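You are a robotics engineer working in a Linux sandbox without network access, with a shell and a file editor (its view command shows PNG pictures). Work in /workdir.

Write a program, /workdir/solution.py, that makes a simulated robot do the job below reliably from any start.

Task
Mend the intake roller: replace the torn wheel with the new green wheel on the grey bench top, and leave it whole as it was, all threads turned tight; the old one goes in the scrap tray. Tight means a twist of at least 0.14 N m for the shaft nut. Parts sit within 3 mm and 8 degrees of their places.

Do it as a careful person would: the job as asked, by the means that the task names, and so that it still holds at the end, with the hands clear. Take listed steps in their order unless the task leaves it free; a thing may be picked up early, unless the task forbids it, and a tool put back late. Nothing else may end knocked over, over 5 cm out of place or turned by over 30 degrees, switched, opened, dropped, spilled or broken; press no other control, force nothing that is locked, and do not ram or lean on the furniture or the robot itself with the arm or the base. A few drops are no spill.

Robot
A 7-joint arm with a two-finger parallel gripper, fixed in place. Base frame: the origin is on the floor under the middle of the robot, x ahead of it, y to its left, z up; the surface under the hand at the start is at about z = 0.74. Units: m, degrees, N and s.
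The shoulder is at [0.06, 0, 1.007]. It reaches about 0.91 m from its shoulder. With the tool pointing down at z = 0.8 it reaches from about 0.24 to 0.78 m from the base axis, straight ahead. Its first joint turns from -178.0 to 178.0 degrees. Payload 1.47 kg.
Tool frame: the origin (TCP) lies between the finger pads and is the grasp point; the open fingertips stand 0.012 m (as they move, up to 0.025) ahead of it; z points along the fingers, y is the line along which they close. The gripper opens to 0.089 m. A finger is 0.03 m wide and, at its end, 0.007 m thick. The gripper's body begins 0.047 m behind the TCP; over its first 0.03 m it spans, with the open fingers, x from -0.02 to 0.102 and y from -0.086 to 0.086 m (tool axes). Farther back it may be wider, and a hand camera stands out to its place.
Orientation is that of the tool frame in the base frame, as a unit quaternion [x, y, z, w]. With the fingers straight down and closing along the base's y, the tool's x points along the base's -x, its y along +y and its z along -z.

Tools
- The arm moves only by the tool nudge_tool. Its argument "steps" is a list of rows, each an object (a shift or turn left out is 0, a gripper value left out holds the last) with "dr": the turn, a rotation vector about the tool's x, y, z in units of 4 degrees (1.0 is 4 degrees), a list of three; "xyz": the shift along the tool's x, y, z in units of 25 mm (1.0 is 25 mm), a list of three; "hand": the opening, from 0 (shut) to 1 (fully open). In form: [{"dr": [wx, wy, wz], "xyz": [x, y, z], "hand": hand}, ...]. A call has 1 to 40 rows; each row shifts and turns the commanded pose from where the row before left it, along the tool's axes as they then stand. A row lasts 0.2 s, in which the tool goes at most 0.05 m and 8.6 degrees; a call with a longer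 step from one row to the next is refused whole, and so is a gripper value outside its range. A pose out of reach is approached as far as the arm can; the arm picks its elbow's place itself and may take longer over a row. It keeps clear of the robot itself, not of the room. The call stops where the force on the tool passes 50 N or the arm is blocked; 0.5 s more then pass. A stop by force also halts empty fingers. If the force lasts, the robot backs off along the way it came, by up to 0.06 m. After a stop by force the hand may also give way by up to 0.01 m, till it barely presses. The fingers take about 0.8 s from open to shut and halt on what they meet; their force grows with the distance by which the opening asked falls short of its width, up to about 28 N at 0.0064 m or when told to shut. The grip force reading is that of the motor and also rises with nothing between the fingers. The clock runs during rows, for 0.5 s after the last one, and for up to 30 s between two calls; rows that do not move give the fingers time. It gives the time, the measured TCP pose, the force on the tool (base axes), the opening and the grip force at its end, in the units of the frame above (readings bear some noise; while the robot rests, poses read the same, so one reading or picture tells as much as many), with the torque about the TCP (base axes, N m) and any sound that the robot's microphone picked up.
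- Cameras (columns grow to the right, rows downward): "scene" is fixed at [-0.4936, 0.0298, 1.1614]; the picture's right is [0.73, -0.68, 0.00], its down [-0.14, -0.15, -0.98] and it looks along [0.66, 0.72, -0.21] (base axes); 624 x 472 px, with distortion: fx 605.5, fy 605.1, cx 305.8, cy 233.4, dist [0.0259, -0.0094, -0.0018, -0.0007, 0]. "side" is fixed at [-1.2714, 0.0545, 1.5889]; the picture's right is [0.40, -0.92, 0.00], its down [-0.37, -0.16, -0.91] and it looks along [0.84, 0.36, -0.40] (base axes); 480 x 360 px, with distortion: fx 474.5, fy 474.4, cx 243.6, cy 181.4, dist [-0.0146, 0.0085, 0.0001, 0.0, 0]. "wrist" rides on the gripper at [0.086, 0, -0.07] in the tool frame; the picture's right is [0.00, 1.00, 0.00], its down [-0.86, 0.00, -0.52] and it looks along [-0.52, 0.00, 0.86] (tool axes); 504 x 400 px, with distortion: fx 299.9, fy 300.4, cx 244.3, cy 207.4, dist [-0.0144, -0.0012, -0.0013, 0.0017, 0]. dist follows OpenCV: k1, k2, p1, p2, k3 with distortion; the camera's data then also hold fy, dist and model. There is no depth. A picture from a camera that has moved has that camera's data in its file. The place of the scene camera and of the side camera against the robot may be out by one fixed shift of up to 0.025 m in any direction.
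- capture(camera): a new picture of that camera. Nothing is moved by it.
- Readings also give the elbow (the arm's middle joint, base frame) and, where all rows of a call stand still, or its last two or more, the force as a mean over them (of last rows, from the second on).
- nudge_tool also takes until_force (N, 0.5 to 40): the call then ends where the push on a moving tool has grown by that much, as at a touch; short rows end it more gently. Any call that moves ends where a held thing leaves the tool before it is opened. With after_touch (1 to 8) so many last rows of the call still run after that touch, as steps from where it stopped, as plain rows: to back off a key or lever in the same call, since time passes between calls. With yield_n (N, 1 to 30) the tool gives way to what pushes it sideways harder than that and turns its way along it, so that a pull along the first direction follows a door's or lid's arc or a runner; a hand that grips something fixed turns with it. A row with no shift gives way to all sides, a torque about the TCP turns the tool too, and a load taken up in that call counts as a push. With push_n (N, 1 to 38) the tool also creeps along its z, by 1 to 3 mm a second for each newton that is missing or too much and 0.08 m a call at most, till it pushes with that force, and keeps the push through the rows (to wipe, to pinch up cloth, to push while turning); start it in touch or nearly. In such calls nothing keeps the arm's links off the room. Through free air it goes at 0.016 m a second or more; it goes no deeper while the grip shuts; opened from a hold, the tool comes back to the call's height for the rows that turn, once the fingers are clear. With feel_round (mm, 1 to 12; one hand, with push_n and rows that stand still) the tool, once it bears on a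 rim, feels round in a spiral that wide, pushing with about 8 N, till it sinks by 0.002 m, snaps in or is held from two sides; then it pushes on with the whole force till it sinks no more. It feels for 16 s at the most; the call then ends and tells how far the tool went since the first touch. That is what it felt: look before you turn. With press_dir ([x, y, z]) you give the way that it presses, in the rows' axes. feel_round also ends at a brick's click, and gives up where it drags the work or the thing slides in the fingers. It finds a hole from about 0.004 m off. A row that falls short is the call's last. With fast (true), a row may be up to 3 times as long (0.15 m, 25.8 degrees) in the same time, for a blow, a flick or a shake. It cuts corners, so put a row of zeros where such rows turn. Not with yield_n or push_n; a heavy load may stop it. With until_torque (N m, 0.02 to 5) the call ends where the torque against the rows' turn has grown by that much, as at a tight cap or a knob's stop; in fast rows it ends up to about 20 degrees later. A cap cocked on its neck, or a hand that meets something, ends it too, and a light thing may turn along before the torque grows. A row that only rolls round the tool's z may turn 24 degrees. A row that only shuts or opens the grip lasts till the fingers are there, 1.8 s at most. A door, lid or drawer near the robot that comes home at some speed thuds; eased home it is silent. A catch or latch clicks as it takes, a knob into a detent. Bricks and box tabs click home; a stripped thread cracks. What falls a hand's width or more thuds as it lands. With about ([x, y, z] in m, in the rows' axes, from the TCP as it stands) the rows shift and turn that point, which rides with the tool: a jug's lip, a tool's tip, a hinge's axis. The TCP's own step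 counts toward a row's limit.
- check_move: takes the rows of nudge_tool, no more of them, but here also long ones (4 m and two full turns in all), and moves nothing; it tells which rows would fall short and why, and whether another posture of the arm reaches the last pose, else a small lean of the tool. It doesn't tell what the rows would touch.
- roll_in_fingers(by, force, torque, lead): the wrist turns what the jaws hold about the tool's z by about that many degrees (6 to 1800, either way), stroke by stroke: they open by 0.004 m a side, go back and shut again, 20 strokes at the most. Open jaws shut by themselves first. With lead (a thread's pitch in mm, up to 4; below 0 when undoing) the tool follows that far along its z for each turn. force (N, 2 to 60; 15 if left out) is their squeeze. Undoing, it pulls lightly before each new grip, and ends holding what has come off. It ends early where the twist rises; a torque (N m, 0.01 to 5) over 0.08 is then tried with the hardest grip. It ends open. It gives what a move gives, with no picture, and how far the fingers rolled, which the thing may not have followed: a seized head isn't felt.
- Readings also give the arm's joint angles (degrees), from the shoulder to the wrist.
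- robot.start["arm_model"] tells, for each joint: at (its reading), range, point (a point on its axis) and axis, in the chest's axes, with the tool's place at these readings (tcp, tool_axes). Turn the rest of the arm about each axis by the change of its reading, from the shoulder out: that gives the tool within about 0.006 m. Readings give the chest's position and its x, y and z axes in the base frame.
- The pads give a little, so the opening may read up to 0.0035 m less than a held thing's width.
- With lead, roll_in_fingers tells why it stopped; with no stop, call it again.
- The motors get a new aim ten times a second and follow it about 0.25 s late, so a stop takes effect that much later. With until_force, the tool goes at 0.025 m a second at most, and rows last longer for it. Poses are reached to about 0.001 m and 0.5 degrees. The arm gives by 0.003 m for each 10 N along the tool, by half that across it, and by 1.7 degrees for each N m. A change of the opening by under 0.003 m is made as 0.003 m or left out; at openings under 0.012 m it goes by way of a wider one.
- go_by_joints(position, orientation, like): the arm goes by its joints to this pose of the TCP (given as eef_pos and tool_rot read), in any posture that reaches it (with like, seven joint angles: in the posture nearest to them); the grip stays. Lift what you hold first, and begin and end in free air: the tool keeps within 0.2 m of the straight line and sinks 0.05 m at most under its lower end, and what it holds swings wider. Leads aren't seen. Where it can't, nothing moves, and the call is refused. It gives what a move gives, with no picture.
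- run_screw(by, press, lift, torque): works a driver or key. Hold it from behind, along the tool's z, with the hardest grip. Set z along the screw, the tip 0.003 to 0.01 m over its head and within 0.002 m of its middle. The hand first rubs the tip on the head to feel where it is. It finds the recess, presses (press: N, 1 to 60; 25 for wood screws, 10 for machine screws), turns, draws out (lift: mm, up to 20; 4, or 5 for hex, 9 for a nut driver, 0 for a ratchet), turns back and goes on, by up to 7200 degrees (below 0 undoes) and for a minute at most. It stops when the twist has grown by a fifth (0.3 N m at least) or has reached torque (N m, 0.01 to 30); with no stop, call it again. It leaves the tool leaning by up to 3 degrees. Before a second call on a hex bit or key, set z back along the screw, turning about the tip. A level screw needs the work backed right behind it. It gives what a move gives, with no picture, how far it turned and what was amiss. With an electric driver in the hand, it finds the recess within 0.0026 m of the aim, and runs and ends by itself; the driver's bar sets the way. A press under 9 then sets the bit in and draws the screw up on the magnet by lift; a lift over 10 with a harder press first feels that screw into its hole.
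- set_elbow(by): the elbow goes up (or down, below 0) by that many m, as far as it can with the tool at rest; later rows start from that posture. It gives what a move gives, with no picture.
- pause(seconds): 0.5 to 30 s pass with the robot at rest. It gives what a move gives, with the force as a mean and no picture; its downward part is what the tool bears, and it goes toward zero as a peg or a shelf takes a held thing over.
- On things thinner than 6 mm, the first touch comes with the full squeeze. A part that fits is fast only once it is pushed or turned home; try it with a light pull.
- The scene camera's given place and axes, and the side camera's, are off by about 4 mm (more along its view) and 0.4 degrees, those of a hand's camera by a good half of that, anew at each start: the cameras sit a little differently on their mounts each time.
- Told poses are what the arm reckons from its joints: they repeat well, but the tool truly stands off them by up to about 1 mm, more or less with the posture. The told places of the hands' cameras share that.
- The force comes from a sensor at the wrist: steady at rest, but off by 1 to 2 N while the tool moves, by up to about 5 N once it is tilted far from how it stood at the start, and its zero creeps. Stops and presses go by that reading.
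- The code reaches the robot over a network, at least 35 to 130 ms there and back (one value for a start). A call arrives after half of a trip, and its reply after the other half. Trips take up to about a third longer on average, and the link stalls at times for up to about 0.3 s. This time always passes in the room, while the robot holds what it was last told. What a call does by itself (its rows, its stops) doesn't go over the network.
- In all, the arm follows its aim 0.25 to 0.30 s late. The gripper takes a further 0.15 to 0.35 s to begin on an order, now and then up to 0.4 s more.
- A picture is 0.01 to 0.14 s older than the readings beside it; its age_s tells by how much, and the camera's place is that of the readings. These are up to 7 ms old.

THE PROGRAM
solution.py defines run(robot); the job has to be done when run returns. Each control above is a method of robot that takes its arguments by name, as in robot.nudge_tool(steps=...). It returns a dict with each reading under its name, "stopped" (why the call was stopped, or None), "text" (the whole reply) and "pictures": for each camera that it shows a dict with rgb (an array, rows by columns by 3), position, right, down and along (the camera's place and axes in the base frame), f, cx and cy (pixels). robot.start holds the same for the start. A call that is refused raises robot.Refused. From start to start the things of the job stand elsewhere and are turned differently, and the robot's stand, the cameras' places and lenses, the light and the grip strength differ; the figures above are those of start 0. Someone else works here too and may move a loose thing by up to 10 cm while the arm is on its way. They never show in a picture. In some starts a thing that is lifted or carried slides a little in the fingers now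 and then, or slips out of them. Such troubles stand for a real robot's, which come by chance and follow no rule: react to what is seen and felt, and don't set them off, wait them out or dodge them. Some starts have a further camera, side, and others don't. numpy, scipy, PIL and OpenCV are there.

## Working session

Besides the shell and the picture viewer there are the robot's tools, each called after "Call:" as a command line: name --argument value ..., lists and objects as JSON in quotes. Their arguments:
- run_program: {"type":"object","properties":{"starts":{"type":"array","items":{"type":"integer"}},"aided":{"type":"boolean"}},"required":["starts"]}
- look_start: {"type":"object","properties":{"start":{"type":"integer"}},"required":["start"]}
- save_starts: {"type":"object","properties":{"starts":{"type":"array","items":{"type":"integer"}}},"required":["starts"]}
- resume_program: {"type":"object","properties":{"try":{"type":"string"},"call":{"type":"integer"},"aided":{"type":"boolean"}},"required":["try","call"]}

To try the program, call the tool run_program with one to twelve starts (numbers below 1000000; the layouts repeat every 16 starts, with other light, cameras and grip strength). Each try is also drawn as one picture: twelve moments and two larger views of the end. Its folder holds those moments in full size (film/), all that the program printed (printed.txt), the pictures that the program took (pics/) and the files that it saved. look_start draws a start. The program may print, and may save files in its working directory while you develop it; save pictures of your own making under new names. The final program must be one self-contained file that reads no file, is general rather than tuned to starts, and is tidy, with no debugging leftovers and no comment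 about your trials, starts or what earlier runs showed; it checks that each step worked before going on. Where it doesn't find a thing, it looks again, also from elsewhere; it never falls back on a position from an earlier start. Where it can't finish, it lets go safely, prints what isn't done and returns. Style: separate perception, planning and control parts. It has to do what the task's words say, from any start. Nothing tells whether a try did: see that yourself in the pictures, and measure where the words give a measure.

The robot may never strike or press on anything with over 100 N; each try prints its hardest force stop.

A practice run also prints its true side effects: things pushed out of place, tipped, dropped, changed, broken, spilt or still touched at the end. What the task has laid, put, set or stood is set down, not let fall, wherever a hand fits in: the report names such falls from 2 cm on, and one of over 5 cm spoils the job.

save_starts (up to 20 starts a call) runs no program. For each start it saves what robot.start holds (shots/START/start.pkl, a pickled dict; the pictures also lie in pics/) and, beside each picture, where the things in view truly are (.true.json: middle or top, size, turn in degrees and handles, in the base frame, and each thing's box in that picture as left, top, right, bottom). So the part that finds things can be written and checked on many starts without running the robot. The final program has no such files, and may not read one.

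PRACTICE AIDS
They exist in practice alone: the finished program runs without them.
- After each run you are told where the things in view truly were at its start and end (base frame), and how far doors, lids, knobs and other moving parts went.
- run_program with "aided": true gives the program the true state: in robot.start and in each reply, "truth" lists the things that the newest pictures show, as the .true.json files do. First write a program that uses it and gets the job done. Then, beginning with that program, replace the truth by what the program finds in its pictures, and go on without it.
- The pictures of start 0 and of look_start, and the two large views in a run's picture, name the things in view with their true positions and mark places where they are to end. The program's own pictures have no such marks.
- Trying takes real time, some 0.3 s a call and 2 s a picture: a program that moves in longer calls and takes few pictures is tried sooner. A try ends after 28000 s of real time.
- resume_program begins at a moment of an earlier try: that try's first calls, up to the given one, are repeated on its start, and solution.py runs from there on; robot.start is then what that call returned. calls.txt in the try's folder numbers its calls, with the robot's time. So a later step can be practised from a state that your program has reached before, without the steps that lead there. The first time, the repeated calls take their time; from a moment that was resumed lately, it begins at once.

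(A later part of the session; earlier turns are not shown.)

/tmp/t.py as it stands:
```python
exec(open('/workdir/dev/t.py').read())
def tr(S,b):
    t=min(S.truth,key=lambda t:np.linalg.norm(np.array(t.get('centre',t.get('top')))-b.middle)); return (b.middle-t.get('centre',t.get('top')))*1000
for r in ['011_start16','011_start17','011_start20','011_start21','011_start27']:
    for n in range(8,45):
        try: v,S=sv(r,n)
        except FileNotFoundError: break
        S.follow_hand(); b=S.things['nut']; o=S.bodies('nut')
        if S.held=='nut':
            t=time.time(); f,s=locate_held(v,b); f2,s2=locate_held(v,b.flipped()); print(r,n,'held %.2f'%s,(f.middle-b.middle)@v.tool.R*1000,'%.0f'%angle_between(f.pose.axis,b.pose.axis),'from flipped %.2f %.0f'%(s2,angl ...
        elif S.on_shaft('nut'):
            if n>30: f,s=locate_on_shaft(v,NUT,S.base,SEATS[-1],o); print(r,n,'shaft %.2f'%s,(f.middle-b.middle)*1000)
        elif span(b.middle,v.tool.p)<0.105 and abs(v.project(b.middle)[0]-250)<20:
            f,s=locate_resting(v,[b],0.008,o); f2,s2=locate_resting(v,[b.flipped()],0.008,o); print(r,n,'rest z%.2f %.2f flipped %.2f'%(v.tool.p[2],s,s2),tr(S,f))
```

```bash
cd /workdir && cat src/d_plan.py src/e_arm.py
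```

```text
# ======================================================================
# Planning
# ======================================================================

WORK_TILT = 31.0    # so leant, the hand lets the shaft pass before its palm, and its camera looks straight down
TILTS = (-30, -15, 0, 10, 20, WORK_TILT, 45, 60)    # close to the bench; from end to end they make a quarter turn
TRAVEL = 0.23       # TCP above the bench: a held part clears the whole roller
OVERVIEW = 0.41
HOVER = 0.05        # above a grasp: the fingertips clear all that lies loose
TIP_GAP = 0.0025    # between the fingertips and what a part rests on
SIDE_GAP = 0.008    # between each open pad and a part that is to be taken
FREE_GAP = 0.004    # and one that has been let go


def tool_axes(azimuth, tilt):
    """The fingers point down and by `tilt` toward the azimuth, and close along a level line."""
    return turn(UP * azimuth) @ turn(-Y * tilt) @ np.diag([1.0, -1.0, -1.0])


def hand_angles(pose):
    """A tool pose's azimuth, counted from its bearing, and its tilt."""
    return wrap(azimuth_of(pose.R[:, 1]) + 90 - bearing(pose.p)), np.degrees(np.arctan2(pose.R[2, 0], -pose.R[2, 2]))


def reach_in_hand(pose):
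    """By how much the arm could stretch farther than this pose needs."""
    flange = pose.p - 0.247 * pose.axis - SHOULDER
    along = flange @ pose.axis
    return 0.649 - np.hypot(along, np.linalg.norm(flange - along * pose.axis) - 0.076)


def viewpoint(target, z, short=0.04):
    """A pose at height z from which the camera looks down on a place, with the TCP so far short of it."""
    azimuth = np.clip(bearing(target), -150, 102)
    distance = span(target, SHOULDER)
    for radius in np.arange(max(distance - short, np.clip(distance - 0.05, 0.33, 0.42)), 0.0, -0.01):
        pose = Pose(at_height(SHOULDER + radius * heading(azimuth), z), tool_axes(azimuth, WORK_TILT))
        if reach_in_hand(pose) > 0.01:
            return pose
    return pose


def search_route(around):
    """Places and heights from which to look for a thing that was last near this place."""
    ahead, aside = heading(bearing(around)), heading(bearing(around) + 90)
    near = [(around + 0.12 * step, TRAVEL) for step in (-ahead, aside, ahead, -aside)]
    return near + [(around + 0.25 * step, OVERVIEW) for step in (-aside, 0 * aside, aside)]


def arc(start, goal):
    """Poses on the way round the robot from one pose to another, such that the wrist does not wind up."""
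    first, last = (np.array([bearing(pose.p), *hand_angles(pose), span(pose.p, SHOULDER), pose.p[2]])
                   for pose in (start, goal))
    count = 1 + int(np.abs(last - first)[:2].max() / 30)
    return [Pose(at_height(SHOULDER + radius * heading(azimuth), z), tool_axes(azimuth + aside, tilt))
            for azimuth, aside, tilt, radius, z in np.linspace(first, last, count + 1)[1:-1]] + [goal]


def resting_tilt(held):
    """For a body in the tool frame: the hand's tilt for setting it down, and the quarter turns it then lacks."""
    axis, middle = held.pose.axis, (TILTS[0] + TILTS[-1]) / 2
    upright = wrap(np.degrees(np.arctan2(axis[0], -axis[2])) - middle, 360 if held.shape in (WHEEL, NUT) else 180)
    lacking = max(int(np.ceil((abs(upright) - 50) / 90)), 0)
    return middle + upright - 90 * lacking * np.sign(upright), lacking


def grasp_pose(body, azimuth, tilt, gap=TIP_GAP):
    """The tool's pose for holding a resting part, with as much of it on the pads as will go.

    If the part is to be set down a quarter turn on, the fingertips reach just past its future underside.
    """
    shape, axes = body.shape, tool_axes(azimuth, tilt)
    sin, cos = np.sin(np.radians(abs(tilt))), np.cos(np.radians(tilt))
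    if abs(resting_tilt(Body(shape, Pose(body.pose.p, axes.T @ body.pose.R)))[0] - tilt) > 45:
        past_corner = 2 * HALF_FINGER * cos - (shape.radius if body.is_flat else shape.height / 2) - 0.002
    else:
        past_corner = min(0.94 * shape.height * (cos ** 2 - 0.5) / max(sin * cos, 1e-3), HALF_FINGER * cos)
    tip = finger_reach(shape.width)
    ahead = np.sign(tilt) * (tip * sin - HALF_FINGER * cos + past_corner)
    return Pose(body.foot + UP * (HALF_FINGER * sin + tip * cos + gap) - ahead * heading(azimuth), axes)


def placing_pose(held, place, azimuth):
    """The tool's pose that has a held part resting on a place, with the hand toward the azimuth."""
    pose = Pose(np.zeros(3), tool_axes(azimuth, resting_tilt(held)[0]))
    return pose.shifted(place - Body(held.shape, pose @ held.pose).foot)


def threading_pose(in_hand, base, height):
    """The tool's pose that has a held part on the shaft's line, its hexagon matching the shaft's."""
    poses = [Pose.upright(base.p + UP * height, base.yaw + 60 * k) @ in_hand.inverse() for k in range(6)]
    return min(poses, key=lambda pose: abs(hand_angles(pose)[0]))


def obstacle_points(bodies, bench):
    """Points on the bodies' outlines, and straight below them down to the bench."""
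    tops = []
    for body in bodies:
        points = body.shape.points[~body.shape.mantle | (not body.is_flat)]
        scales = {PLATE: (1, 0.85, 0.7), TRAY: (1, 0.95)}.get(body.shape, (1,))
        tops += [body.pose.outward(points * [scale, scale, 1]) for scale in scales]
    columns = (np.concatenate(tops)[:, None] - UP * np.arange(0, 0.2, 0.01)[:, None]).reshape(-1, 3)
    columns = columns[columns[:, 2] > bench + 0.003]
    return columns[np.unique(np.round(columns / 0.003), axis=0, return_index=True)[1]]


def clearance(pose, opening, obstacles, enough=0.015):
    """The least distance between the hand and the obstacles, up to what is enough."""
    points = pose.inward(obstacles[span(obstacles, pose.p) < 0.28])
    points = points[(np.abs(points[:, :2]) < 0.11 + enough).all(axis=1)]
    gaps = [np.linalg.norm(np.maximum(np.maximum(low - points, points - high), 0), axis=1).min(initial=enough)
            for low, high in (*finger_boxes(opening), *HAND_BOXES)]
    return min(gaps)


def ranked_poses(options, opening, obstacles, bench):
    """Of (pose, cost) options those that are free and in reach from travel height down, the best first."""
    rated = []
    for pose, cost in options:
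        spare = min(reach_in_hand(pose), reach_in_hand(pose.at_height(bench + TRAVEL)))
        room = clearance(pose, opening, obstacles) if spare > 0.002 else 0.0
        if room > 0.002:
            rated.append((cost + (hand_angles(pose)[0] / 90) ** 2 + 0.015 / room + 0.005 / spare, pose))
    return [pose for _, pose in sorted(rated, key=lambda entry: entry[0])]


def grasp_options(body, wanted_tilt):
    """Ways to take a resting part, each with a cost for the further grips that it takes to get the wanted tilt."""
    if body.is_flat:
        azimuths = bearing(body.middle) + np.arange(-130, 131, 10)
    else:
        azimuths = azimuth_of(body.pose.axis) + np.array([0, 180])
    options = []
    for azimuth, tilt, gap in itertools.product(azimuths, TILTS, (TIP_GAP, TIP_GAP + PLATE.height)):
        pose = grasp_pose(body, azimuth, tilt, gap)
        later_tilt, lacking = resting_tilt(Body(body.shape, pose.inverse() @ body.pose))
        amiss = abs(later_tilt - wanted_tilt)
        options.append((pose, 10 * lacking + 2.5 * (amiss > 3 or gap > TIP_GAP) + amiss / 60 + 200 * gap))
    return options


def parking_places(shape, bench_map, base, bodies):
    """Places on bare bench for a part, the best first: near the roller and well away from a look-alike."""
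    radius, from_roller = span(bench_map.places, SHOULDER), span(bench_map.places, base.p)
    room = bench_map.room()
    cost = from_roller + 2 * np.maximum(0.09 - room, 0) + np.maximum(radius - span(base.p, SHOULDER) + 0.04, 0)
    cost += np.maximum(0.52 - radius, 0)
    backdrop = base.p - 0.12 * heading(bearing(base.p))
    cost += 2 * np.maximum(0.10 - span(bench_map.places, backdrop), 0)
    good = (room > 0.04) & (radius > 0.40) & (radius < 0.67) & (from_roller > 0.125)
    for body in bodies:
        gap = span(bench_map.places, body.middle) - body.shape.radius
        good &= gap > 0.055
        cost += np.maximum((0.18 if body.shape is shape else 0.075) - gap, 0)
    places = []
    for place in bench_map.places[good][np.argsort(cost[good])]:
        if len(places) < 12 and bearing(place) < 102 and all(span(place, other) > 0.03 for other in places):
            places.append(place)
    return places


# ======================================================================
# Control
# ======================================================================

class Setback(Exception):
    """A step did not go as it should; it can be tried again."""


class Arm:
    """Moves the tool to poses in the base frame and works the gripper."""
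    SHIFT_UNIT, TURN_UNIT, MOST_ROWS = 0.025, 4.0, 40
    SQUEEZE = 0.012     # asked of the fingers beyond a part's width: their full force

    def __init__(self, robot):
        self.robot = robot
        self.readings = robot.start
        self.aim = self.pose
        self.safe_level = NOMINAL_BENCH + TRAVEL
        self.load = None    # the width of the held part

    @property
    def pose(self):
        return Pose(np.array(self.readings["eef_pos"]), Rotation.from_quat(self.readings["tool_rot"]).as_matrix())

    @property
    def opening(self):
        return self.readings["opening"]

    @property
    def twist(self):
        """The torque against turning clockwise, as seen from above."""
        return self.readings["ft_torque"][2]

    def _row(self, shift, rotation):
        return {"xyz": (shift / self.SHIFT_UNIT).tolist(), "dr": (rotation / self.TURN_UNIT).tolist()}

    def _rows(self, goals, stride, sweep):
        rows = []
        for start, goal in zip([self.aim, *goals], goals):
            shift, rotation = goal.p - start.p, turn_of(start.R.T @ goal.R)
            count = 1 + int(max(np.linalg.norm(shift) / stride, np.linalg.norm(rotation) / sweep))
            rows += [self._row(shift @ start.R @ turn(rotation * k / count) / count, rotation / count)
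                     for k in range(count)]
        return rows

    def _send(self, rows, goal, **limits):
        """Run rows that lead to the goal; tells whether one of the limits ended them early."""
        for first in range(0, len(rows), self.MOST_ROWS):
            self.readings = self.robot.nudge_tool(steps=rows[first:first + self.MOST_ROWS], **limits)
            reason = self.readings["stopped"] or "out of reach" in self.readings["text"] and "fell short"
            if reason:
                self.rest()
                self.relax()
                self._check_load()
                if not (limits and "asked" in reason):
                    raise Setback(f"the arm {reason}")
                return True
        self.aim = goal
        self._check_load()
        return False

    def _check_load(self):
        if self.load is not None and self.opening < self.load - 0.005:
            self.load = None
            raise Setback("the part has left the fingers")

    def _go_by_joints(self, goal, like):
        self.readings = self.robot.go_by_joints(position=goal.p.tolist(), like=like,
                                                orientation=Rotation.from_matrix(goal.R).as_quat().tolist())
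        self.aim = self.pose if self.readings["stopped"] else goal

    def relax(self):
        """Aim at where the tool is, so that it pushes on nothing."""
        self._go_by_joints(self.pose, list(self.readings["joint angles"]))

    def rest(self, seconds=0.5):
        self.readings = self.robot.pause(seconds=seconds)

    def _legs(self, goal):
        """The way to a pose: straight up to the safe level, across, and straight down."""
        start, end = (pose.at_height(max(pose.p[2], self.safe_level)) for pose in (self.aim, goal))
        if span(start.p, end.p) < 0.004 and np.linalg.norm(turn_of(start.R.T @ end.R)) < 4:
            return [[goal]]
        return ([[start]] * int(start.p[2] > self.aim.p[2] + 0.003) + [arc(start, end)]
                + [[goal]] * int(end.p[2] > goal.p[2]))

    def reaches(self, goal):
        goals = list(itertools.chain(*self._legs(goal)))
        return "would fall short" not in self.robot.check_move(steps=self._rows(goals, 0.1, 45))

    def unfold(self, goal):
        """Go to a pose in free air, into the posture with the elbow up and the wrist unwound."""
        self._go_by_joints(goal, [float(bearing(goal.p)), 0, 0, 110, 0, 45, 0])

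    def untwist(self):
        """Rise and unfold if the forearm has rolled over; tells whether it had."""
        twisted = abs(self.readings["joint angles"][4]) > 80
        if twisted:
            self.move(self.aim.at_height(max(self.aim.p[2], self.safe_level + 0.08)))
            self.unfold(viewpoint(self.aim.p, self.safe_level + OVERVIEW - TRAVEL))
        return twisted

    def move(self, *goals, stride=0.03):
        self._send(self._rows(goals, stride, 7), goals[-1])

    def travel(self, goal):
        for leg in self._legs(goal):
            self.move(*leg)

    def feel(self, goal, force, stride=0.004):
        """Move gently toward the goal; tells whether something pushed back by that force."""
        return self._send(self._rows([goal], stride, 2), goal, until_force=force)

    def press(self, force, rows, **manner):
        """Push straight down with that force while the rows run, then take the push off."""
        self.readings = self.robot.nudge_tool(steps=rows, push_n=force, press_dir=(-UP @ self.aim.R).tolist(), **manner)
        self.relax()
        self._check_load()

    def seek_hole(self, force):
        """Feel round with the held part till it sinks, and push it as far as it will go."""
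        self.press(force, [{}] * 2, feel_round=2.5)

    def wiggle(self, force, about):
        """Push the held part on while twisting it to and fro about a point given in the tool frame."""
        rows = [self._row(0 * UP, 1.5 * way * UP @ self.aim.R) for way in np.repeat([1, -1, -1, 1] * 2, 3)]
        self.press(force, rows, about=about.tolist(), yield_n=2)

    def settle(self, goal, point=np.zeros(3), within=0.0008):
        """Take out what the arm falls short of a pose, for a point given in the tool frame."""
        for _ in range(3):
            error = goal.outward(point) - self.pose.outward(point)
            if np.linalg.norm(error * [1, 1, 0.5]) < within:
                break
            self.aim = goal.shifted(-0.8 * error)
            self.move(goal)

    def roll(self, angle, pitch=0.0, sweep=20, **limits):
        """Turn about the tool's z, following a thread of that pitch; tells whether a limit ended it."""
        count = 1 + int(abs(angle) / sweep)
        shift = UP * pitch * angle / 360
        return self._send([self._row(shift / count, UP * angle / count)] * count,
                          self.aim @ Pose(shift, turn(UP * angle)), **limits)

    def open(self, opening):
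        self.load = None
        self._send([{"hand": min(opening / FULL_OPENING, 1.0)}], self.aim)

    def back_off(self):
        """Lift the hand gently to the safe level; what does not come along is let go."""
        for attempt in range(4):
            if self.load is None or attempt > 1:
                self.open(self.opening + FREE_GAP)
            if self.aim.p[2] > self.safe_level - 0.005 or not self.feel(self.aim.at_height(self.safe_level), 12, 0.005):
                self.untwist()
                return
        raise Setback("the hand is caught")

    def grip(self, width):
        """Close on a part of that width; tells whether it is between the pads."""
        self.open(width - self.SQUEEZE)
        if self.opening > width + 0.002 or self.readings["finger_force"] < 10:
            self.rest()
        self.load = width if abs(self.opening - width) < 0.004 else None
        return self.load is not None
```

```bash
cd /workdir && cat src/f_scout.py src/g_job.py
```

```text
class Scout:
    """Takes the wrist camera to where it can see, and keeps track of the things of the job."""

    def __init__(self, arm):
        self.arm = arm
        self.mount = arm.pose.inverse() @ told_camera(arm.robot.start["pictures"]["wrist"])
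        self.base = self.map = self.torn = None
        self.things = {}        # name: the body as last known
        self.missing = set()    # names of those that are no longer there
        self.doubted = []       # places where a find was not borne out
        self.held = None        # the held part's name
        self.in_hand = None     # and its body in the tool frame

    @property
    def bench(self):
        return self.base.p[2]

    def bodies(self, without=None):
        """The roller's frame and the things whose places are known."""
        self.follow_hand()
        return [Body(shape, self.base) for shape in (PLATE, BOSS, SHAFT, STUD)] + [
            body for name, body in self.things.items() if name != without and name not in self.missing]

    def obstacles(self, without):
        return np.concatenate([obstacle_points(self.bodies(without), self.bench), self.map.clutter(self.bodies())])

    def on_shaft(self, name):
        return span(self.things[name].middle, self.base.p) < 0.01

    def attach(self, name, body):
        self.held, self.in_hand = name, Body(body.shape, self.arm.pose.inverse() @ body.pose)
        self.follow_hand()

    def follow_hand(self):
        """Bring the held part's place up to date; it is missing once it has left the fingers."""
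        if self.held:
            self.things[self.held] = Body(self.in_hand.shape, self.arm.pose @ self.in_hand.pose)
            if self.arm.load is None:
                self.missing.add(self.held)
                self.held = None

    def look(self):
        self.arm.rest()
        picture = Picture(self.arm.robot.capture(camera="wrist")["pictures"]["wrist"])
        return View(picture, self.arm.pose @ self.mount, self.arm.pose, self.arm.opening)

    def survey(self, place, height=TRAVEL, short=0.1):
        """Look down on a place and enter what is seen in the map."""
        pose = viewpoint(place, self.bench + height, short)
        self.arm.travel(pose)
        if self.arm.untwist():
            self.arm.travel(pose)
        view = self.look()
        self.map.update(view, self.bodies())
        return view

    def spot(self):
        """A view from above that shows the roller, and the roller's rough pose."""
        sightings = (spot_roller(View(Picture(data), told_camera(data)), NOMINAL_BENCH)
                     for data in self.arm.robot.start["pictures"].values())
        sweep = (SHOULDER + 0.62 * heading(azimuth) for azimuth in range(90, -121, -30))
        for place in itertools.chain((base.p for base in sightings if base), sweep):
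            self.arm.unfold(viewpoint(place, NOMINAL_BENCH + OVERVIEW, 0.1))
            view = self.look()
            base = spot_roller(view, NOMINAL_BENCH)
            if base:
                return view, base
        raise Setback("it is not in sight")

    def measure_roller(self):
        """Find the roller, measure it and the camera's mount from several sides, and see which wheel is torn."""
        overview, base = self.spot()
        base, self.mount = fit_roller_and_mount([overview], base, self.mount, (4, 3, 2))
        self.arm.travel(viewpoint(base.p, NOMINAL_BENCH + TRAVEL, 0.0))
        views = [self.look()]
        base, self.mount = fit_roller_and_mount([overview, *views], base, self.mount, (8, 5, 3, 2))
        for aside in (90, 0, -90):
            self.arm.travel(Pose(at_height(base.p, self.arm.safe_level), tool_axes(bearing(base.p) + aside, 0)))
            views.append(self.look())
        base, self.mount = fit_roller_and_mount(views, base, self.mount, (12, 8, 5, 3, 2, 1.5))
        views, bodies = [view.remounted(self.mount) for view in views], roller_bodies(base)
        if min(support(view, body, bodies) for view in views for body in (bodies[0], bodies[-1])) < SURE:
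            self.arm.travel(overview.tool)
            raise Setback("its pictures do not agree")
        self.torn = min((index for index, shape in enumerate(STACK) if shape is WHEEL),
                        key=lambda index: greenness(views, base, index))
        self.things = {name: stack_body(base, index, TORN_WHEEL if index == self.torn else None)
                       for index, name in enumerate(NAMES)}
        self.base, self.map = base, BenchMap(base.p)
        self.arm.safe_level = self.bench + TRAVEL

    def take_stock(self):
        """Map the bench round the roller, and find the scrap tray and the new wheel."""
        views = [self.survey(self.base.p + aside * heading(bearing(self.base.p) + 90), OVERVIEW, 0.12)
                 for aside in (0.15, -0.2)]
        for name, shape in (("tray", TRAY), ("new wheel", WHEEL)):
            self.search(name, shape, self.base.p, views[::-1])
        self.map.note_fixtures(self.bodies())

    def find(self, name):
        """Look where a thing was last, and search for it if it is not there."""
        last = self.things[name]
        if name not in self.missing and self.on_shaft(name):
            return last
        if name in self.missing and span(last.middle, self.base.p) < 0.08 and self.find_on_shaft(name):
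            return self.things[name]
        view = self.survey(last.middle)
        if name in self.missing or not self.confirm(name, view):
            self.search(name, last.shape, last.middle, [view])
        return self.things[name]

    def note(self, name, body, score):
        """Enter a fit of a thing, or that it is missing; tells whether the fit is believed."""
        if score < SURE or sum(np.linalg.norm(body.middle - place) < 0.01 for place in self.doubted) > 1:
            self.missing.add(name)
            return False
        self.things[name] = body
        self.missing.discard(name)
        return True

    def doubt(self, name):
        self.missing.add(name)
        self.doubted.append(self.things[name].middle)

    def confirm(self, name, view):
        """Tell whether a view shows a thing at about its known pose, and note what it shows."""
        body, others = self.things[name], self.bodies(name)
        fit = locate_resting(view, turned_ways(body), 0.008, others)
        if body.shape in TWO_FACED:
            fit = likelier(fit, locate_resting(view, turned_ways(body.flipped()), 0.008, others))
        return self.note(name, *fit)

    def find_on_shaft(self, name):
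        """Tell whether a part is on the shaft, above those known to be there, and note where."""
        view = self.survey(self.base.p, TRAVEL + 0.03, 0.12)
        below = sum(self.on_shaft(other) for other in set(self.things) - self.missing - {name})
        return self.note(name, *locate_on_shaft(view, self.things[name].shape, self.base, SEATS[below],
                                                self.bodies(name)))

    def search(self, name, shape, around, views):
        """Go through these views and then ever more round a place, till a closer look bears out a find."""
        self.missing.add(name)
        for view in itertools.chain(views, (self.survey(*stop) for stop in search_route(around))):
            finds = find_loose(view, shape, self.map, self.bodies())
            for body, _ in sorted(finds, key=lambda find: span(find[0].middle, around) - find[1]):
                closer = self.survey(body.middle)
                if self.note(name, *locate_resting(closer, resting_ways(shape, body.foot),
                                                   max(0.008, 0.5 * shape.radius), self.bodies())):
                    return
        self.doubted.clear()
        raise Setback(f"the {name} is not in sight")


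# ======================================================================
# The job
# ======================================================================

class Handler:
    """Takes parts, carries them and sets them down."""

    def __init__(self, robot):
        self.arm = Arm(robot)
        self.scout = Scout(self.arm)

    def holds(self, name):
        self.scout.follow_hand()
        return self.scout.held == name

    def load_height(self):
        """Of the held part's foot above the bench."""
        return self.arm.pose.outward(self.scout.in_hand.pose.p)[2] - self.scout.bench

    def choose(self, options, name, gap):
        """The best of some (pose, cost) options for the open hand round a part, or None."""
        opening = self.scout.things[name].shape.width + 2 * gap
        poses = ranked_poses(options, opening, self.scout.obstacles(name), self.scout.bench)
        return next(filter(self.arm.reaches, poses[:40]), None)

    def lower(self, goal):
        """Feel straight down to a pose; tells whether it was reached. One stop alone may be the sensor's noise."""
        return any(not self.arm.feel(goal, 5) or self.arm.pose.p[2] < goal.p[2] + 0.002 for _ in range(2))

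    def land(self, goal, slack=0.006):
        """Lower the held part till it bears on something; tells whether that was at the goal's height."""
        if not self.lower(goal.shifted(UP * slack)):
            return False
        touched = self.arm.feel(goal.shifted(-UP * slack), 3.5, 0.0012)
        if touched and self.arm.pose.p[2] > goal.p[2] + 0.001:
            touched = self.arm.feel(goal.shifted(-UP * slack), 3.5, 0.0012)
        return touched

    def close_on(self, name, grasp):
        """Go down round a part with the open hand and grip it; the pads centre it and set it square to them."""
        body = self.scout.things[name]
        reached = self.lower(grasp.shifted(UP * 0.001))
        if reached:
            self.arm.settle(grasp)
        if not reached or not self.arm.grip(body.shape.width):
            self.scout.doubt(name)
            raise Setback(f"the fingers did not close on the {name}")
        closing, axis = self.arm.pose.R[:, 1], body.pose.axis
        self.scout.attach(name, body.moved(-self.arm.pose.inward(body.middle)[1] * closing,
                                           np.degrees(axis @ closing) * np.cross(closing, axis)))

    def release(self, name, body):
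        """Let go of a part that now rests as this body, and draw the hand up."""
        self.scout.held = None
        self.scout.things[name] = body
        self.arm.open(body.shape.width + 2 * FREE_GAP)
        self.arm.move(self.arm.aim.shifted(UP * HOVER), stride=0.01)

    def inspect(self, view):
        """Measure how the held part sits in the fingers; tells whether the view showed it clearly."""
        self.scout.follow_hand()
        if not self.scout.held:
            raise Setback("the part has left the fingers")
        body, score = locate_held(view, self.scout.things[self.scout.held])
        if score > SURE:
            self.scout.attach(self.scout.held, body)
        return score > SURE

    def pick_up(self, name):
        body = self.scout.things[name]
        options = grasp_options(body, 0 if body.shape is NUT else WORK_TILT)
        for gap in (SIDE_GAP, FREE_GAP / 2):
            grasp = self.choose(options, name, gap)
            if grasp:
                break
        else:
            raise Setback(f"the hand cannot get at the {name}")
        self.arm.open(body.shape.width + 2 * gap)
        self.arm.travel(grasp.shifted(UP * HOVER))
        seen = self.scout.confirm(name, self.scout.look())
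        if not seen or angle_between(self.scout.things[name].pose.axis, body.pose.axis) > 15:
            raise Setback(f"the {name} is no longer as it was")
        grasp = grasp.shifted(self.scout.things[name].middle - body.middle)
        self.arm.settle(grasp.shifted(UP * HOVER), within=0.002)
        self.close_on(name, grasp)
        self.arm.move(self.arm.aim.shifted(UP * HOVER), stride=0.01)

    def set_down(self, name, places):
        """Set the held part on the first of these places that the hand can get at; tells whether there was one."""
        for place in places:
            planned = self.choose([(placing_pose(self.scout.in_hand, place, bearing(place) + aside), 0)
                                   for aside in range(-130, 131, 5)], name, FREE_GAP)
            if planned:
                break
        else:
            return False
        self.arm.travel(planned.shifted(UP * HOVER))
        view = self.scout.look()
        self.inspect(view)
        pose = placing_pose(self.scout.in_hand, place, azimuth_of(planned.R[:, 1]) + 90)
        if angle_between(pose.axis, planned.axis) > 8:
            raise Setback(f"the {name} sits otherwise in the fingers")
        tray = self.scout.things["tray"]
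        if is_over(place, tray) and not (self.scout.confirm("tray", view)
                                         and span(self.scout.things["tray"].middle, tray.middle) < 0.006):
            raise Setback("the tray is no longer where it was")
        self.arm.move(pose.shifted(UP * HOVER))
        if not self.land(pose):
            raise Setback(f"the {name} did not come to rest where it should")
        self.release(name, Body(self.scout.in_hand.shape, pose @ self.scout.in_hand.pose))
        if not self.scout.confirm(name, self.scout.look()):
            raise Setback(f"the {name} is not seen where it was set down")
        return True

    def free_places(self, name):
        """Places for a part on bench that has just been looked at."""
        def places():
            return parking_places(self.scout.things[name].shape, self.scout.map, self.scout.base,
                                  self.scout.bodies(name))

        self.scout.survey((places() or [self.scout.base.p])[0])
        return places()

    def park(self, name, places=None):
        if not self.set_down(name, places or self.free_places(name)):
            raise Setback(f"there is no room for the {name}")

    def regrip(self, name):
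        """Stand the held part on free bench, as near upright as it will go, so that the step takes it anew."""
        self.park(name)
        raise Setback(f"the {name} needs a new grip")

    def sits_at(self, tilt, within):
        """Tell whether the held part is upright when the hand has about this tilt."""
        upright_at, lacking = resting_tilt(self.scout.in_hand)
        return not lacking and abs(upright_at - tilt) < within

    def let_go(self):
        """Lower whatever is still held till it rests on something, open, and lift the hand."""
        if self.arm.load is not None:
            self.lower(self.arm.aim.at_height(self.scout.bench))
            self.arm.open(self.arm.opening + 2 * FREE_GAP)
        self.arm.back_off()


class Mender(Handler):
    """The steps of the repair. Each can be begun anew from whatever state a setback has left."""
    STROKE = 250.0      # of the wrist on the nut, between two grips
    TIGHT = 0.22        # N m; the task asks for 0.14 at least

    def steps(self):
        """The steps in their order, each as (description, action)."""
        yield "find the roller", self.scout.measure_roller
        yield "find the scrap tray and the new wheel", self.scout.take_stock
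        torn = self.scout.torn
        for name in reversed(NAMES[torn + 1:]):
            yield f"take off the {name}", partial(self.remove, name)
        yield "lay the torn wheel in the scrap tray", partial(self.scrap, NAMES[torn])
        for index, name in enumerate(["new wheel", *NAMES[torn + 1:-1]], torn):
            yield f"put on the {name}", partial(self.fit, name, index)
        yield "screw the nut on tight", self.fasten
        yield "see that the torn wheel is still in the tray", partial(self.scrap, NAMES[torn])
        yield "see that the roller is whole", self.check_roller

    def take(self, name):
        """Get hold of a part that has just been found."""
        if not self.scout.on_shaft(name):
            self.pick_up(name)
        elif name == "nut":
            self.unscrew()
        else:
            self.draw_off(name)

    def draw_off(self, name):
        body = self.scout.things[name]
        grasp = grasp_pose(body, bearing(body.middle), WORK_TILT)
        self.arm.open(body.shape.width + 2 * SIDE_GAP)
        self.arm.travel(grasp.at_height(self.arm.safe_level))
        self.close_on(name, grasp)
        clear = self.arm.aim.shifted(UP * (STUD_TOP + 0.004 - self.load_height()))
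        if all(self.arm.feel(clear, 12, 0.005) for _ in range(3)):
            raise Setback(f"the {name} binds on the shaft")

    def remove(self, name):
        if not self.holds(name):
            in_tray = lies_in(self.scout.find(name), self.scout.things["tray"])
            if not in_tray and not self.scout.on_shaft(name):
                return
        places = self.free_places(name)
        if not self.holds(name):
            self.take(name)
        self.park(name, places)

    def scrap(self, name):
        tray = self.scout.find("tray")
        if not self.holds(name):
            if lies_in(self.scout.find(name), tray):
                return
            self.take(name)
        if not self.sits_at(20, 30) or not self.set_down(name, [tray.pose.p + UP * TRAY_FLOOR]):
            self.regrip(name)

    def bring_to_roller(self, name, tilt, within):
        """Carry the held part to the roller and see that it sits in the fingers as it must."""
        if not (self.sits_at(tilt, within) and self.inspect(self.scout.survey(self.scout.base.p, short=0.08))
                and self.sits_at(tilt, within)):
            self.regrip(name)

    def fit(self, name, index):
        if not self.holds(name):
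            self.scout.find(name)
            self.take(name)
        self.bring_to_roller(name, WORK_TILT, 17)
        held = self.scout.in_hand
        pose_at = partial(threading_pose, held.pose, self.scout.base)
        above, seated = pose_at(STUD_TOP + 0.01), pose_at(SEATS[index] + 0.003)
        if clearance(seated, held.shape.width, self.scout.obstacles(name)) < 0.001 or not self.arm.reaches(seated):
            self.regrip(name)
        self.arm.travel(above)
        self.arm.settle(above, held.pose.p, 0.001)
        if not self.lower(pose_at(HEX_TOP + 0.002)) or not self.slide_home(pose_at(HEX_TOP + 0.002), SEATS[index]):
            raise Setback(f"the {name} does not go down the shaft")
        self.release(name, stack_body(self.scout.base, index))

    def slide_home(self, entry, seat):
        """Work the held part from the stud onto the hexagon and down to its seat; tells whether it got there."""
        foot, home = self.scout.in_hand.pose.p, seat + 0.003
        for twist in (0, 5, -5):
            start = entry.turned(turn(UP * twist), self.scout.base.p)
            if twist:
                if self.arm.feel(self.arm.aim.at_height(start.p[2]), 15, 0.005):
                    break
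                self.arm.move(start)
            self.arm.settle(start, foot)
            self.arm.seek_hole(8)
            for _ in range(4):
                if home < self.load_height() < HEX_TOP - 0.006:
                    self.arm.wiggle(8, foot)
            if self.load_height() < home:
                return True
        return False

    def nut_height(self):
        """Of the nut's foot above the bench, as last known."""
        return self.scout.things["nut"].pose.p[2] - self.scout.bench

    def grip_nut(self, height, aside):
        """Grip the nut on the stud, where its foot is at that height, with the wrist rolled to that side."""
        nut = Body(NUT, self.scout.base.shifted(UP * height))
        grasp = grasp_pose(nut, bearing(nut.middle) + aside, 0, TIP_GAP + 0.001)
        at_nut = self.holds("nut")
        self.scout.held = None
        self.scout.things["nut"] = nut
        self.arm.open(NUT.width + 2 * SIDE_GAP)
        if at_nut:
            self.arm.roll(hand_angles(self.arm.aim)[0] - aside)
        else:
            self.arm.travel(grasp.at_height(self.arm.safe_level))
        self.close_on("nut", grasp)

    def nut_is_caught(self):
        """Tell by a light pull whether the held nut is on its thread."""
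        start = self.arm.pose.p[2]
        return self.arm.feel(self.arm.aim.shifted(UP * 0.01), 4, 0.0012) and self.arm.pose.p[2] < start + 0.003

    def unscrew(self):
        height = np.clip(self.nut_height(), SEATS[-1], STUD_TOP)
        while height < STUD_TOP + 0.002:
            self.grip_nut(height, -self.STROKE / 2)
            self.arm.roll(-self.STROKE, THREAD_PITCH)
            height += THREAD_PITCH * self.STROKE / 360
            if height > STUD_TOP - 0.004 and not self.nut_is_caught():
                return
        raise Setback("the nut has not come off its thread")

    def start_nut(self):
        """Set the held nut on the stud and give it its first turn."""
        self.bring_to_roller("nut", 0, 8)
        base, held = self.scout.base, self.scout.in_hand
        above = placing_pose(held, base.p + UP * (STUD_TOP + 0.004), bearing(base.p) + self.STROKE / 2)
        self.arm.travel(above.shifted(UP * 0.01))
        self.lower(above)
        self.arm.settle(above, held.pose.p)
        if not self.arm.feel(above.shifted(-UP * 0.012), 3.5, 0.001):
            raise Setback("the nut did not meet the stud")
        self.arm.seek_hole(5)
        start = self.arm.aim.shifted(-UP * 0.001)
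        self.arm.move(*[start.turned(turn(-UP * angle), base.p).shifted(-UP * THREAD_PITCH * angle / 360)
                        for angle in np.linspace(0, self.STROKE, 11)[1:]])
        if not self.nut_is_caught():
            raise Setback("the nut has not caught its thread")

    def fasten(self):
        caught = False
        if not self.holds("nut"):
            self.scout.find("nut")
            if self.scout.on_shaft("nut"):
                self.grip_nut(self.nut_height(), 0)
                caught = self.nut_is_caught()
            else:
                self.pick_up("nut")
        if not caught:
            self.start_nut()
        height = np.clip(self.load_height(), SEATS[-1], STUD_TOP)
        for _ in range(14):
            self.grip_nut(height, self.STROKE / 2)
            if self.arm.roll(self.STROKE, THREAD_PITCH, until_torque=0.1) and self.tighten(height):
                return self.release("nut", stack_body(self.scout.base, len(STACK) - 1))
            height = max(height - THREAD_PITCH * self.STROKE / 360, SEATS[-1])
        raise Setback("the nut does not come tight")

    def tighten(self, height):
        """Turn the nut on by small steps; tells whether it came tight."""
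        self.grip_nut(height, 30)
        tight_steps = 0
        for _ in range(35):
            self.arm.roll(2, sweep=2)
            tight_steps += self.arm.twist >= self.TIGHT
            if tight_steps == 3:
                return True
        return False

    def check_roller(self):
        """The nut is down on a full stack only if all that is below it sits as it should."""
        if not self.scout.find_on_shaft("nut") or abs(self.nut_height() - SEATS[-1]) > 0.003:
            raise Setback("the nut is not seen in its place")


def persist(description, action, arm, attempts):
    """Do a step, beginning it anew after each setback; tells whether it got done."""
    for attempt in range(attempts):
        try:
            if attempt:
                arm.back_off()
            action()
            return True
        except (Setback, arm.robot.Refused) as setback:
            print(f"Trying to {description}: {setback}.")
    return False


def run(robot):
    mender = Mender(robot)
    for description, action in mender.steps():
        if not persist(description, action, mender.arm, 12):
            print(f"Not done: {description}, and all that follows it.")
            persist("let go", mender.let_go, mender.arm, 2)
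            return
    print("The roller is mended.")
```

```bash
cd /workdir && cat dev/wrap.py dev/L.sh dev/ed.py dev/t.py dev/f.py; ls dev runs
```

```text
# ---- dev wrapper ----
import pickle, builtins, traceback, time as _time
np.set_printoptions(precision=1, suppress=True, linewidth=220)
_LOG = open("log.txt", "w", buffering=1)
_S = {"n": 0, "t": 0, "v": 0, "truth": None}
def _log(*a): _LOG.write(" ".join(map(str, a)) + "\n")
def print(*a):
    _log("!!", *a); builtins.print(f"[{_S['n']} t{_S['t']:.0f} v{_S['v']}]", *a)
_SHAPES = {v: k for k, v in globals().items() if isinstance(v, Prism)}
def _b(b): return None if b is None else f"{_SHAPES[b.shape]} mid {b.middle*1000} yaw {b.pose.yaw:.1f} tilt {angle_between(b.pose.axis, UP):.1f}"
def _pk(b): return (_SHAPES[b.shape], b.pose.p, b.pose.R)
class _Robot:
    def __init__(s, r): s._r = r; s.start = r.start; s.Refused = r.Refused
    def __getattr__(s, name):
        def call(**kw):
            r = getattr(s._r, name)(**kw); _S["n"] += 1
            if "eef_pos" in r and name != "pause" and (name != "go_by_joints" or kw["like"][3] == 110):
                _S["t"] = r["t"]
                P = Pose(np.array(r["eef_pos"]), Rotation.from_quat(r["tool_rot"]).as_matrix())
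                extra = {k: v for k, v in r.items() if k not in ("stopped", "text", "t", "eef_pos", "tool_rot", "force", "mean force", "ft_torque", "opening", "finger_force", "joint angles", "elbow", "chest position", "chest axes", "pictures", "truth") and "joints allow" not in k and "stopped in" not in k}
                _log(f"   #{_S['n']} t{r['t']} {name[:5]} n{len(kw.get('steps', []))}", *[f"{k[6:7]}{v}" for k, v in kw.items() if k.startswith("until")], P.p * 1000, np.array(hand_angles(P)), "F", r["force"], "Tz", r["ft_torque"][2], "op", round(r["opening"] * 1000, 1), r["finger_force"], (r["stopped"] or "").replace("the force on the tool changed by as much as was asked", "TOUCH").split(";")[0][11:100], extra or "")
            elif name == "check_move" and "would fall short" in r: _log("   check", r["would fall short"][:150])
            if name == "capture": _S["last"] = r
            return r
        return call
def _trace(cls, names):
    for n in names:
        def make(f, n):
            def g(self, *a, **k):
                _log(">", n, *[x for x in a if isinstance(x, (str, int))]); r = f(self, *a, **k)
                if isinstance(r, (bool, np.bool_)): _log("<", n, r)
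                return r
            return g
        if hasattr(cls, n): setattr(cls, n, make(getattr(cls, n), n))
_trace(Mender, ["remove","scrap","fit","fasten","pick_up","draw_off","set_down","regrip","slide_home","unscrew","start_nut","tighten","check_roller"])
_trace(Arm, ["back_off"])
_trace(Scout, ["find", "search", "find_on_shaft", "measure_roller", "take_stock"])
_look = Scout.look
def _look2(self):
    v = _look(self); _S["v"] += 1; r = _S["last"]
    d = {"pictures": r["pictures"], "state": {k: x for k, x in self.arm.readings.items() if k not in ("pictures", "truth")}, "truth": r.get("truth"), "mount": (self.mount.p, self.mount.R),
         "base": self.base and (self.base.p, self.base.R), "things": {n: _pk(b) for n, b in self.things.items()}, "missing": set(self.missing), "held": self.held, "in_hand": self.in_hand and (self.in_hand.pose.p, self.in_hand.pose.R),
         "map": self.map and tuple(np.packbits(x) for x in (self.map.bare, self.map.taken, self.map.fixtures))}
    pickle.dump(d, open(f"v{_S['v']}.pkl", "wb")); _log(f"  VIEW v{_S['v']}")
    return v
Scout.look = _look2
def _truth(b):
    T = _S["last"].get("truth")
    if not T or b is None: return ""
    t = min(T, key=lambda t: np.linalg.norm(np.array(t.get("centre", t.get("top"))) - b.middle))
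    return f"TRUE {t['name']} d {(b.middle - t.get('centre', t.get('top'))) * 1000} dyaw {wrap(b.pose.yaw - t['yaw'], 60):.1f} tilt {t.get('tilt')}"
def _spy(f):
    def g(view, *a, **k):
        r = f(view, *a, **k)
        if f.__name__ == "locate_held" and r[0] is not None: _log("  held", _b(r[0]), f"s{r[1]:.2f} slid", (r[0].middle - a[0].middle) @ view.tool.R * 1000, turn_of(r[0].pose.R @ a[0].pose.R.T) @ view.tool.R, _truth(r[0]))
        elif f.__name__ == "refit_roller": _log("  refit", (r.p - a[0].p) * 1000)
        else: _log("  "+f.__name__[7:11], _b(r[0]), f"s{r[1]:.2f}", _truth(r[0]))
        return r
    return g
locate_held, locate_resting, locate_on_shaft = map(_spy, (locate_held, locate_resting, locate_on_shaft))
_run = run
def run(robot):
    try: _run(_Robot(robot))
    except Exception: print(traceback.format_exc()[-900:])
# L.sh run from to
awk -v a=$2 -v b=$3 '{ if (match($0,/^   #[0-9]+/)) n=substr($1,2)+0; if (n>=a && n<=b) print }' /workdir/runs/$1/log.txt | sed 's/^   //; s/nudge //; s/{.stopped in.*//; s/  */ /g; s/, / /g' | cut -c1-${4:-170}
def sub(p,a,b):
    p='/workdir/src/'+p; s=open(p).read(); assert s.count(a)==1,(p,a,s.count(a)); open(p,'w').write(s.replace(a,b))
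def cut(p,a,b,new):
    p='/workdir/src/'+p; s=open(p).read(); i=s.index(a); j=s.index(b,i) if b else len(s); open(p,'w').write(s[:i]+new+s[j:])
import pickle,glob,sys,time,os
exec(''.join(open(f).read() for f in sorted(glob.glob('/workdir/src/*.py'))))
from PIL import Image, ImageDraw
sys.path.insert(0,'/workdir/dev'); from mont import mont
np.set_printoptions(precision=2,suppress=True,linewidth=200)
M0=Pose(np.array([0.0856,0,-0.0692]),Rotation.from_matrix(np.column_stack([[0,1,0],[-0.856,0,-0.517],[-0.517,0,0.856]])).as_matrix())
def raw(run,n): return pickle.load(open(f'/workdir/runs/{run}/{n}.pkl','rb'))
def lv(run,n,mode='tool',mount=M0):
    d=raw(run,n); p=d['pictures']['wrist']; s=d['state']
    tool=Pose(np.array(s['eef_pos']),Rotation.from_quat(s['tool_rot']).as_matrix())
    tc=told_camera(p)@M0.inverse()
    if mode=='cam': tool=tc
    if mode=='mix': tool=Pose(tool.p,tc.R)
    return View(Picture(p),tool@mount,tool,s['opening']),d.get('truth')
def draw(view,bodies,half=60,k=4,centre=None,text='',gamma=0.7):
    c=view.project(bodies[-1].middle) if centre is None else centre
    x0,y0=int(c[0]-half),int(c[1]-half)
    im=Image.fromarray((255*(view.picture.rgb/255)**gamma).astype(np.uint8)).crop((x0,y0,x0+2*half,y0+2*half)).resize((int(2*half*k),int(2*half*k)),Image.BICUBIC); D=ImageDraw.Draw(im)
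    for b in bodies:
        for u,v in view.project(b.edges(b.visible_edges(view,bodies))[0]):
            u,v=(u-x0+.5)*k,(v-y0+.5)*k; D.rectangle([u-1,v-1,u,v],fill=(255,0,255))
    D.text((3,3),text,fill=(255,255,0))
    return im
class FakeArm: load=1
def sv(run,n):
    """(view, scout) as they stood at a saved look"""
    d=raw(run,f'v{n}'); v,_=lv(run,f'v{n}',mount=Pose(*d['mount'])); S=Scout.__new__(Scout); S.arm=FakeArm(); S.arm.pose=v.tool
    S.mount=Pose(*d['mount']); S.base=d['base'] and Pose(*d['base']); S.things={k:Body(globals()[s],Pose(p,R)) for k,(s,p,R) in d['things'].items()}
    S.missing=d['missing']; S.held=d['held']; S.in_hand=S.held and Body(S.things[S.held].shape,Pose(*d['in_hand'])); S.doubted=[]; S.truth=d['truth']
    if d['map']:
        S.map=BenchMap(S.base.p); S.map.bare,S.map.taken,S.map.fixtures=(np.unpackbits(x)[:len(S.map.places)]>0 for x in d['map'])
    return v,S
def full(run,n,k=1,bodies=True):
    v,S=sv(run,n); im=draw(v,S.bodies() if bodies and S.base else [],252,k,(252,252),f'{run} v{n}'); return im.crop((0,0,im.width,int(400*k)))
exec(open('/workdir/dev/t.py').read())
# usage: f.py cols scale draw run:n,n,n ...
ims=[]
for a in sys.argv[4:]:
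    r,ns=a.split(':'); r=os.path.basename(sorted(glob.glob(f'/workdir/runs/*{r}'))[-1])
    ims+=[full(r,int(n),float(sys.argv[2]),int(sys.argv[3])) for n in ns.split(',')]
mont(ims,'/workdir/dev/z.png',int(sys.argv[1]))
dev:
L.sh
cal0.pkl
cal6.pkl
e1.py
e2.py
e3.py
e4.py
e5.py
e6.py
ed.py
f.py
geo.py
j.py
j2.py
lg.sh
lib0.py
m_scene.png
m_side.png
m_wrist.png
mk.sh
mont.py
state.py
t.py
t1.py
t2.py
t3.py
t4.py
t5.py
t6.py
t7.py
t8.py
t9.py
v.py
wrap.py
x.py
z.png

runs:
002_start0
003_start0
004_start0
005_start0
006_start1
006_start13
006_start2
006_start3
006_start4
006_start7
006_start8
006_start9
007_start0
008_start0
008_start13
008_start8
009_start0
009_start13
009_start15
009_start8
010_start13
011_start16
011_start17
011_start18
011_start19
011_start20
011_start21
011_start22
011_start23
011_start25
011_start26
011_start27
011_start28
012_start27
```

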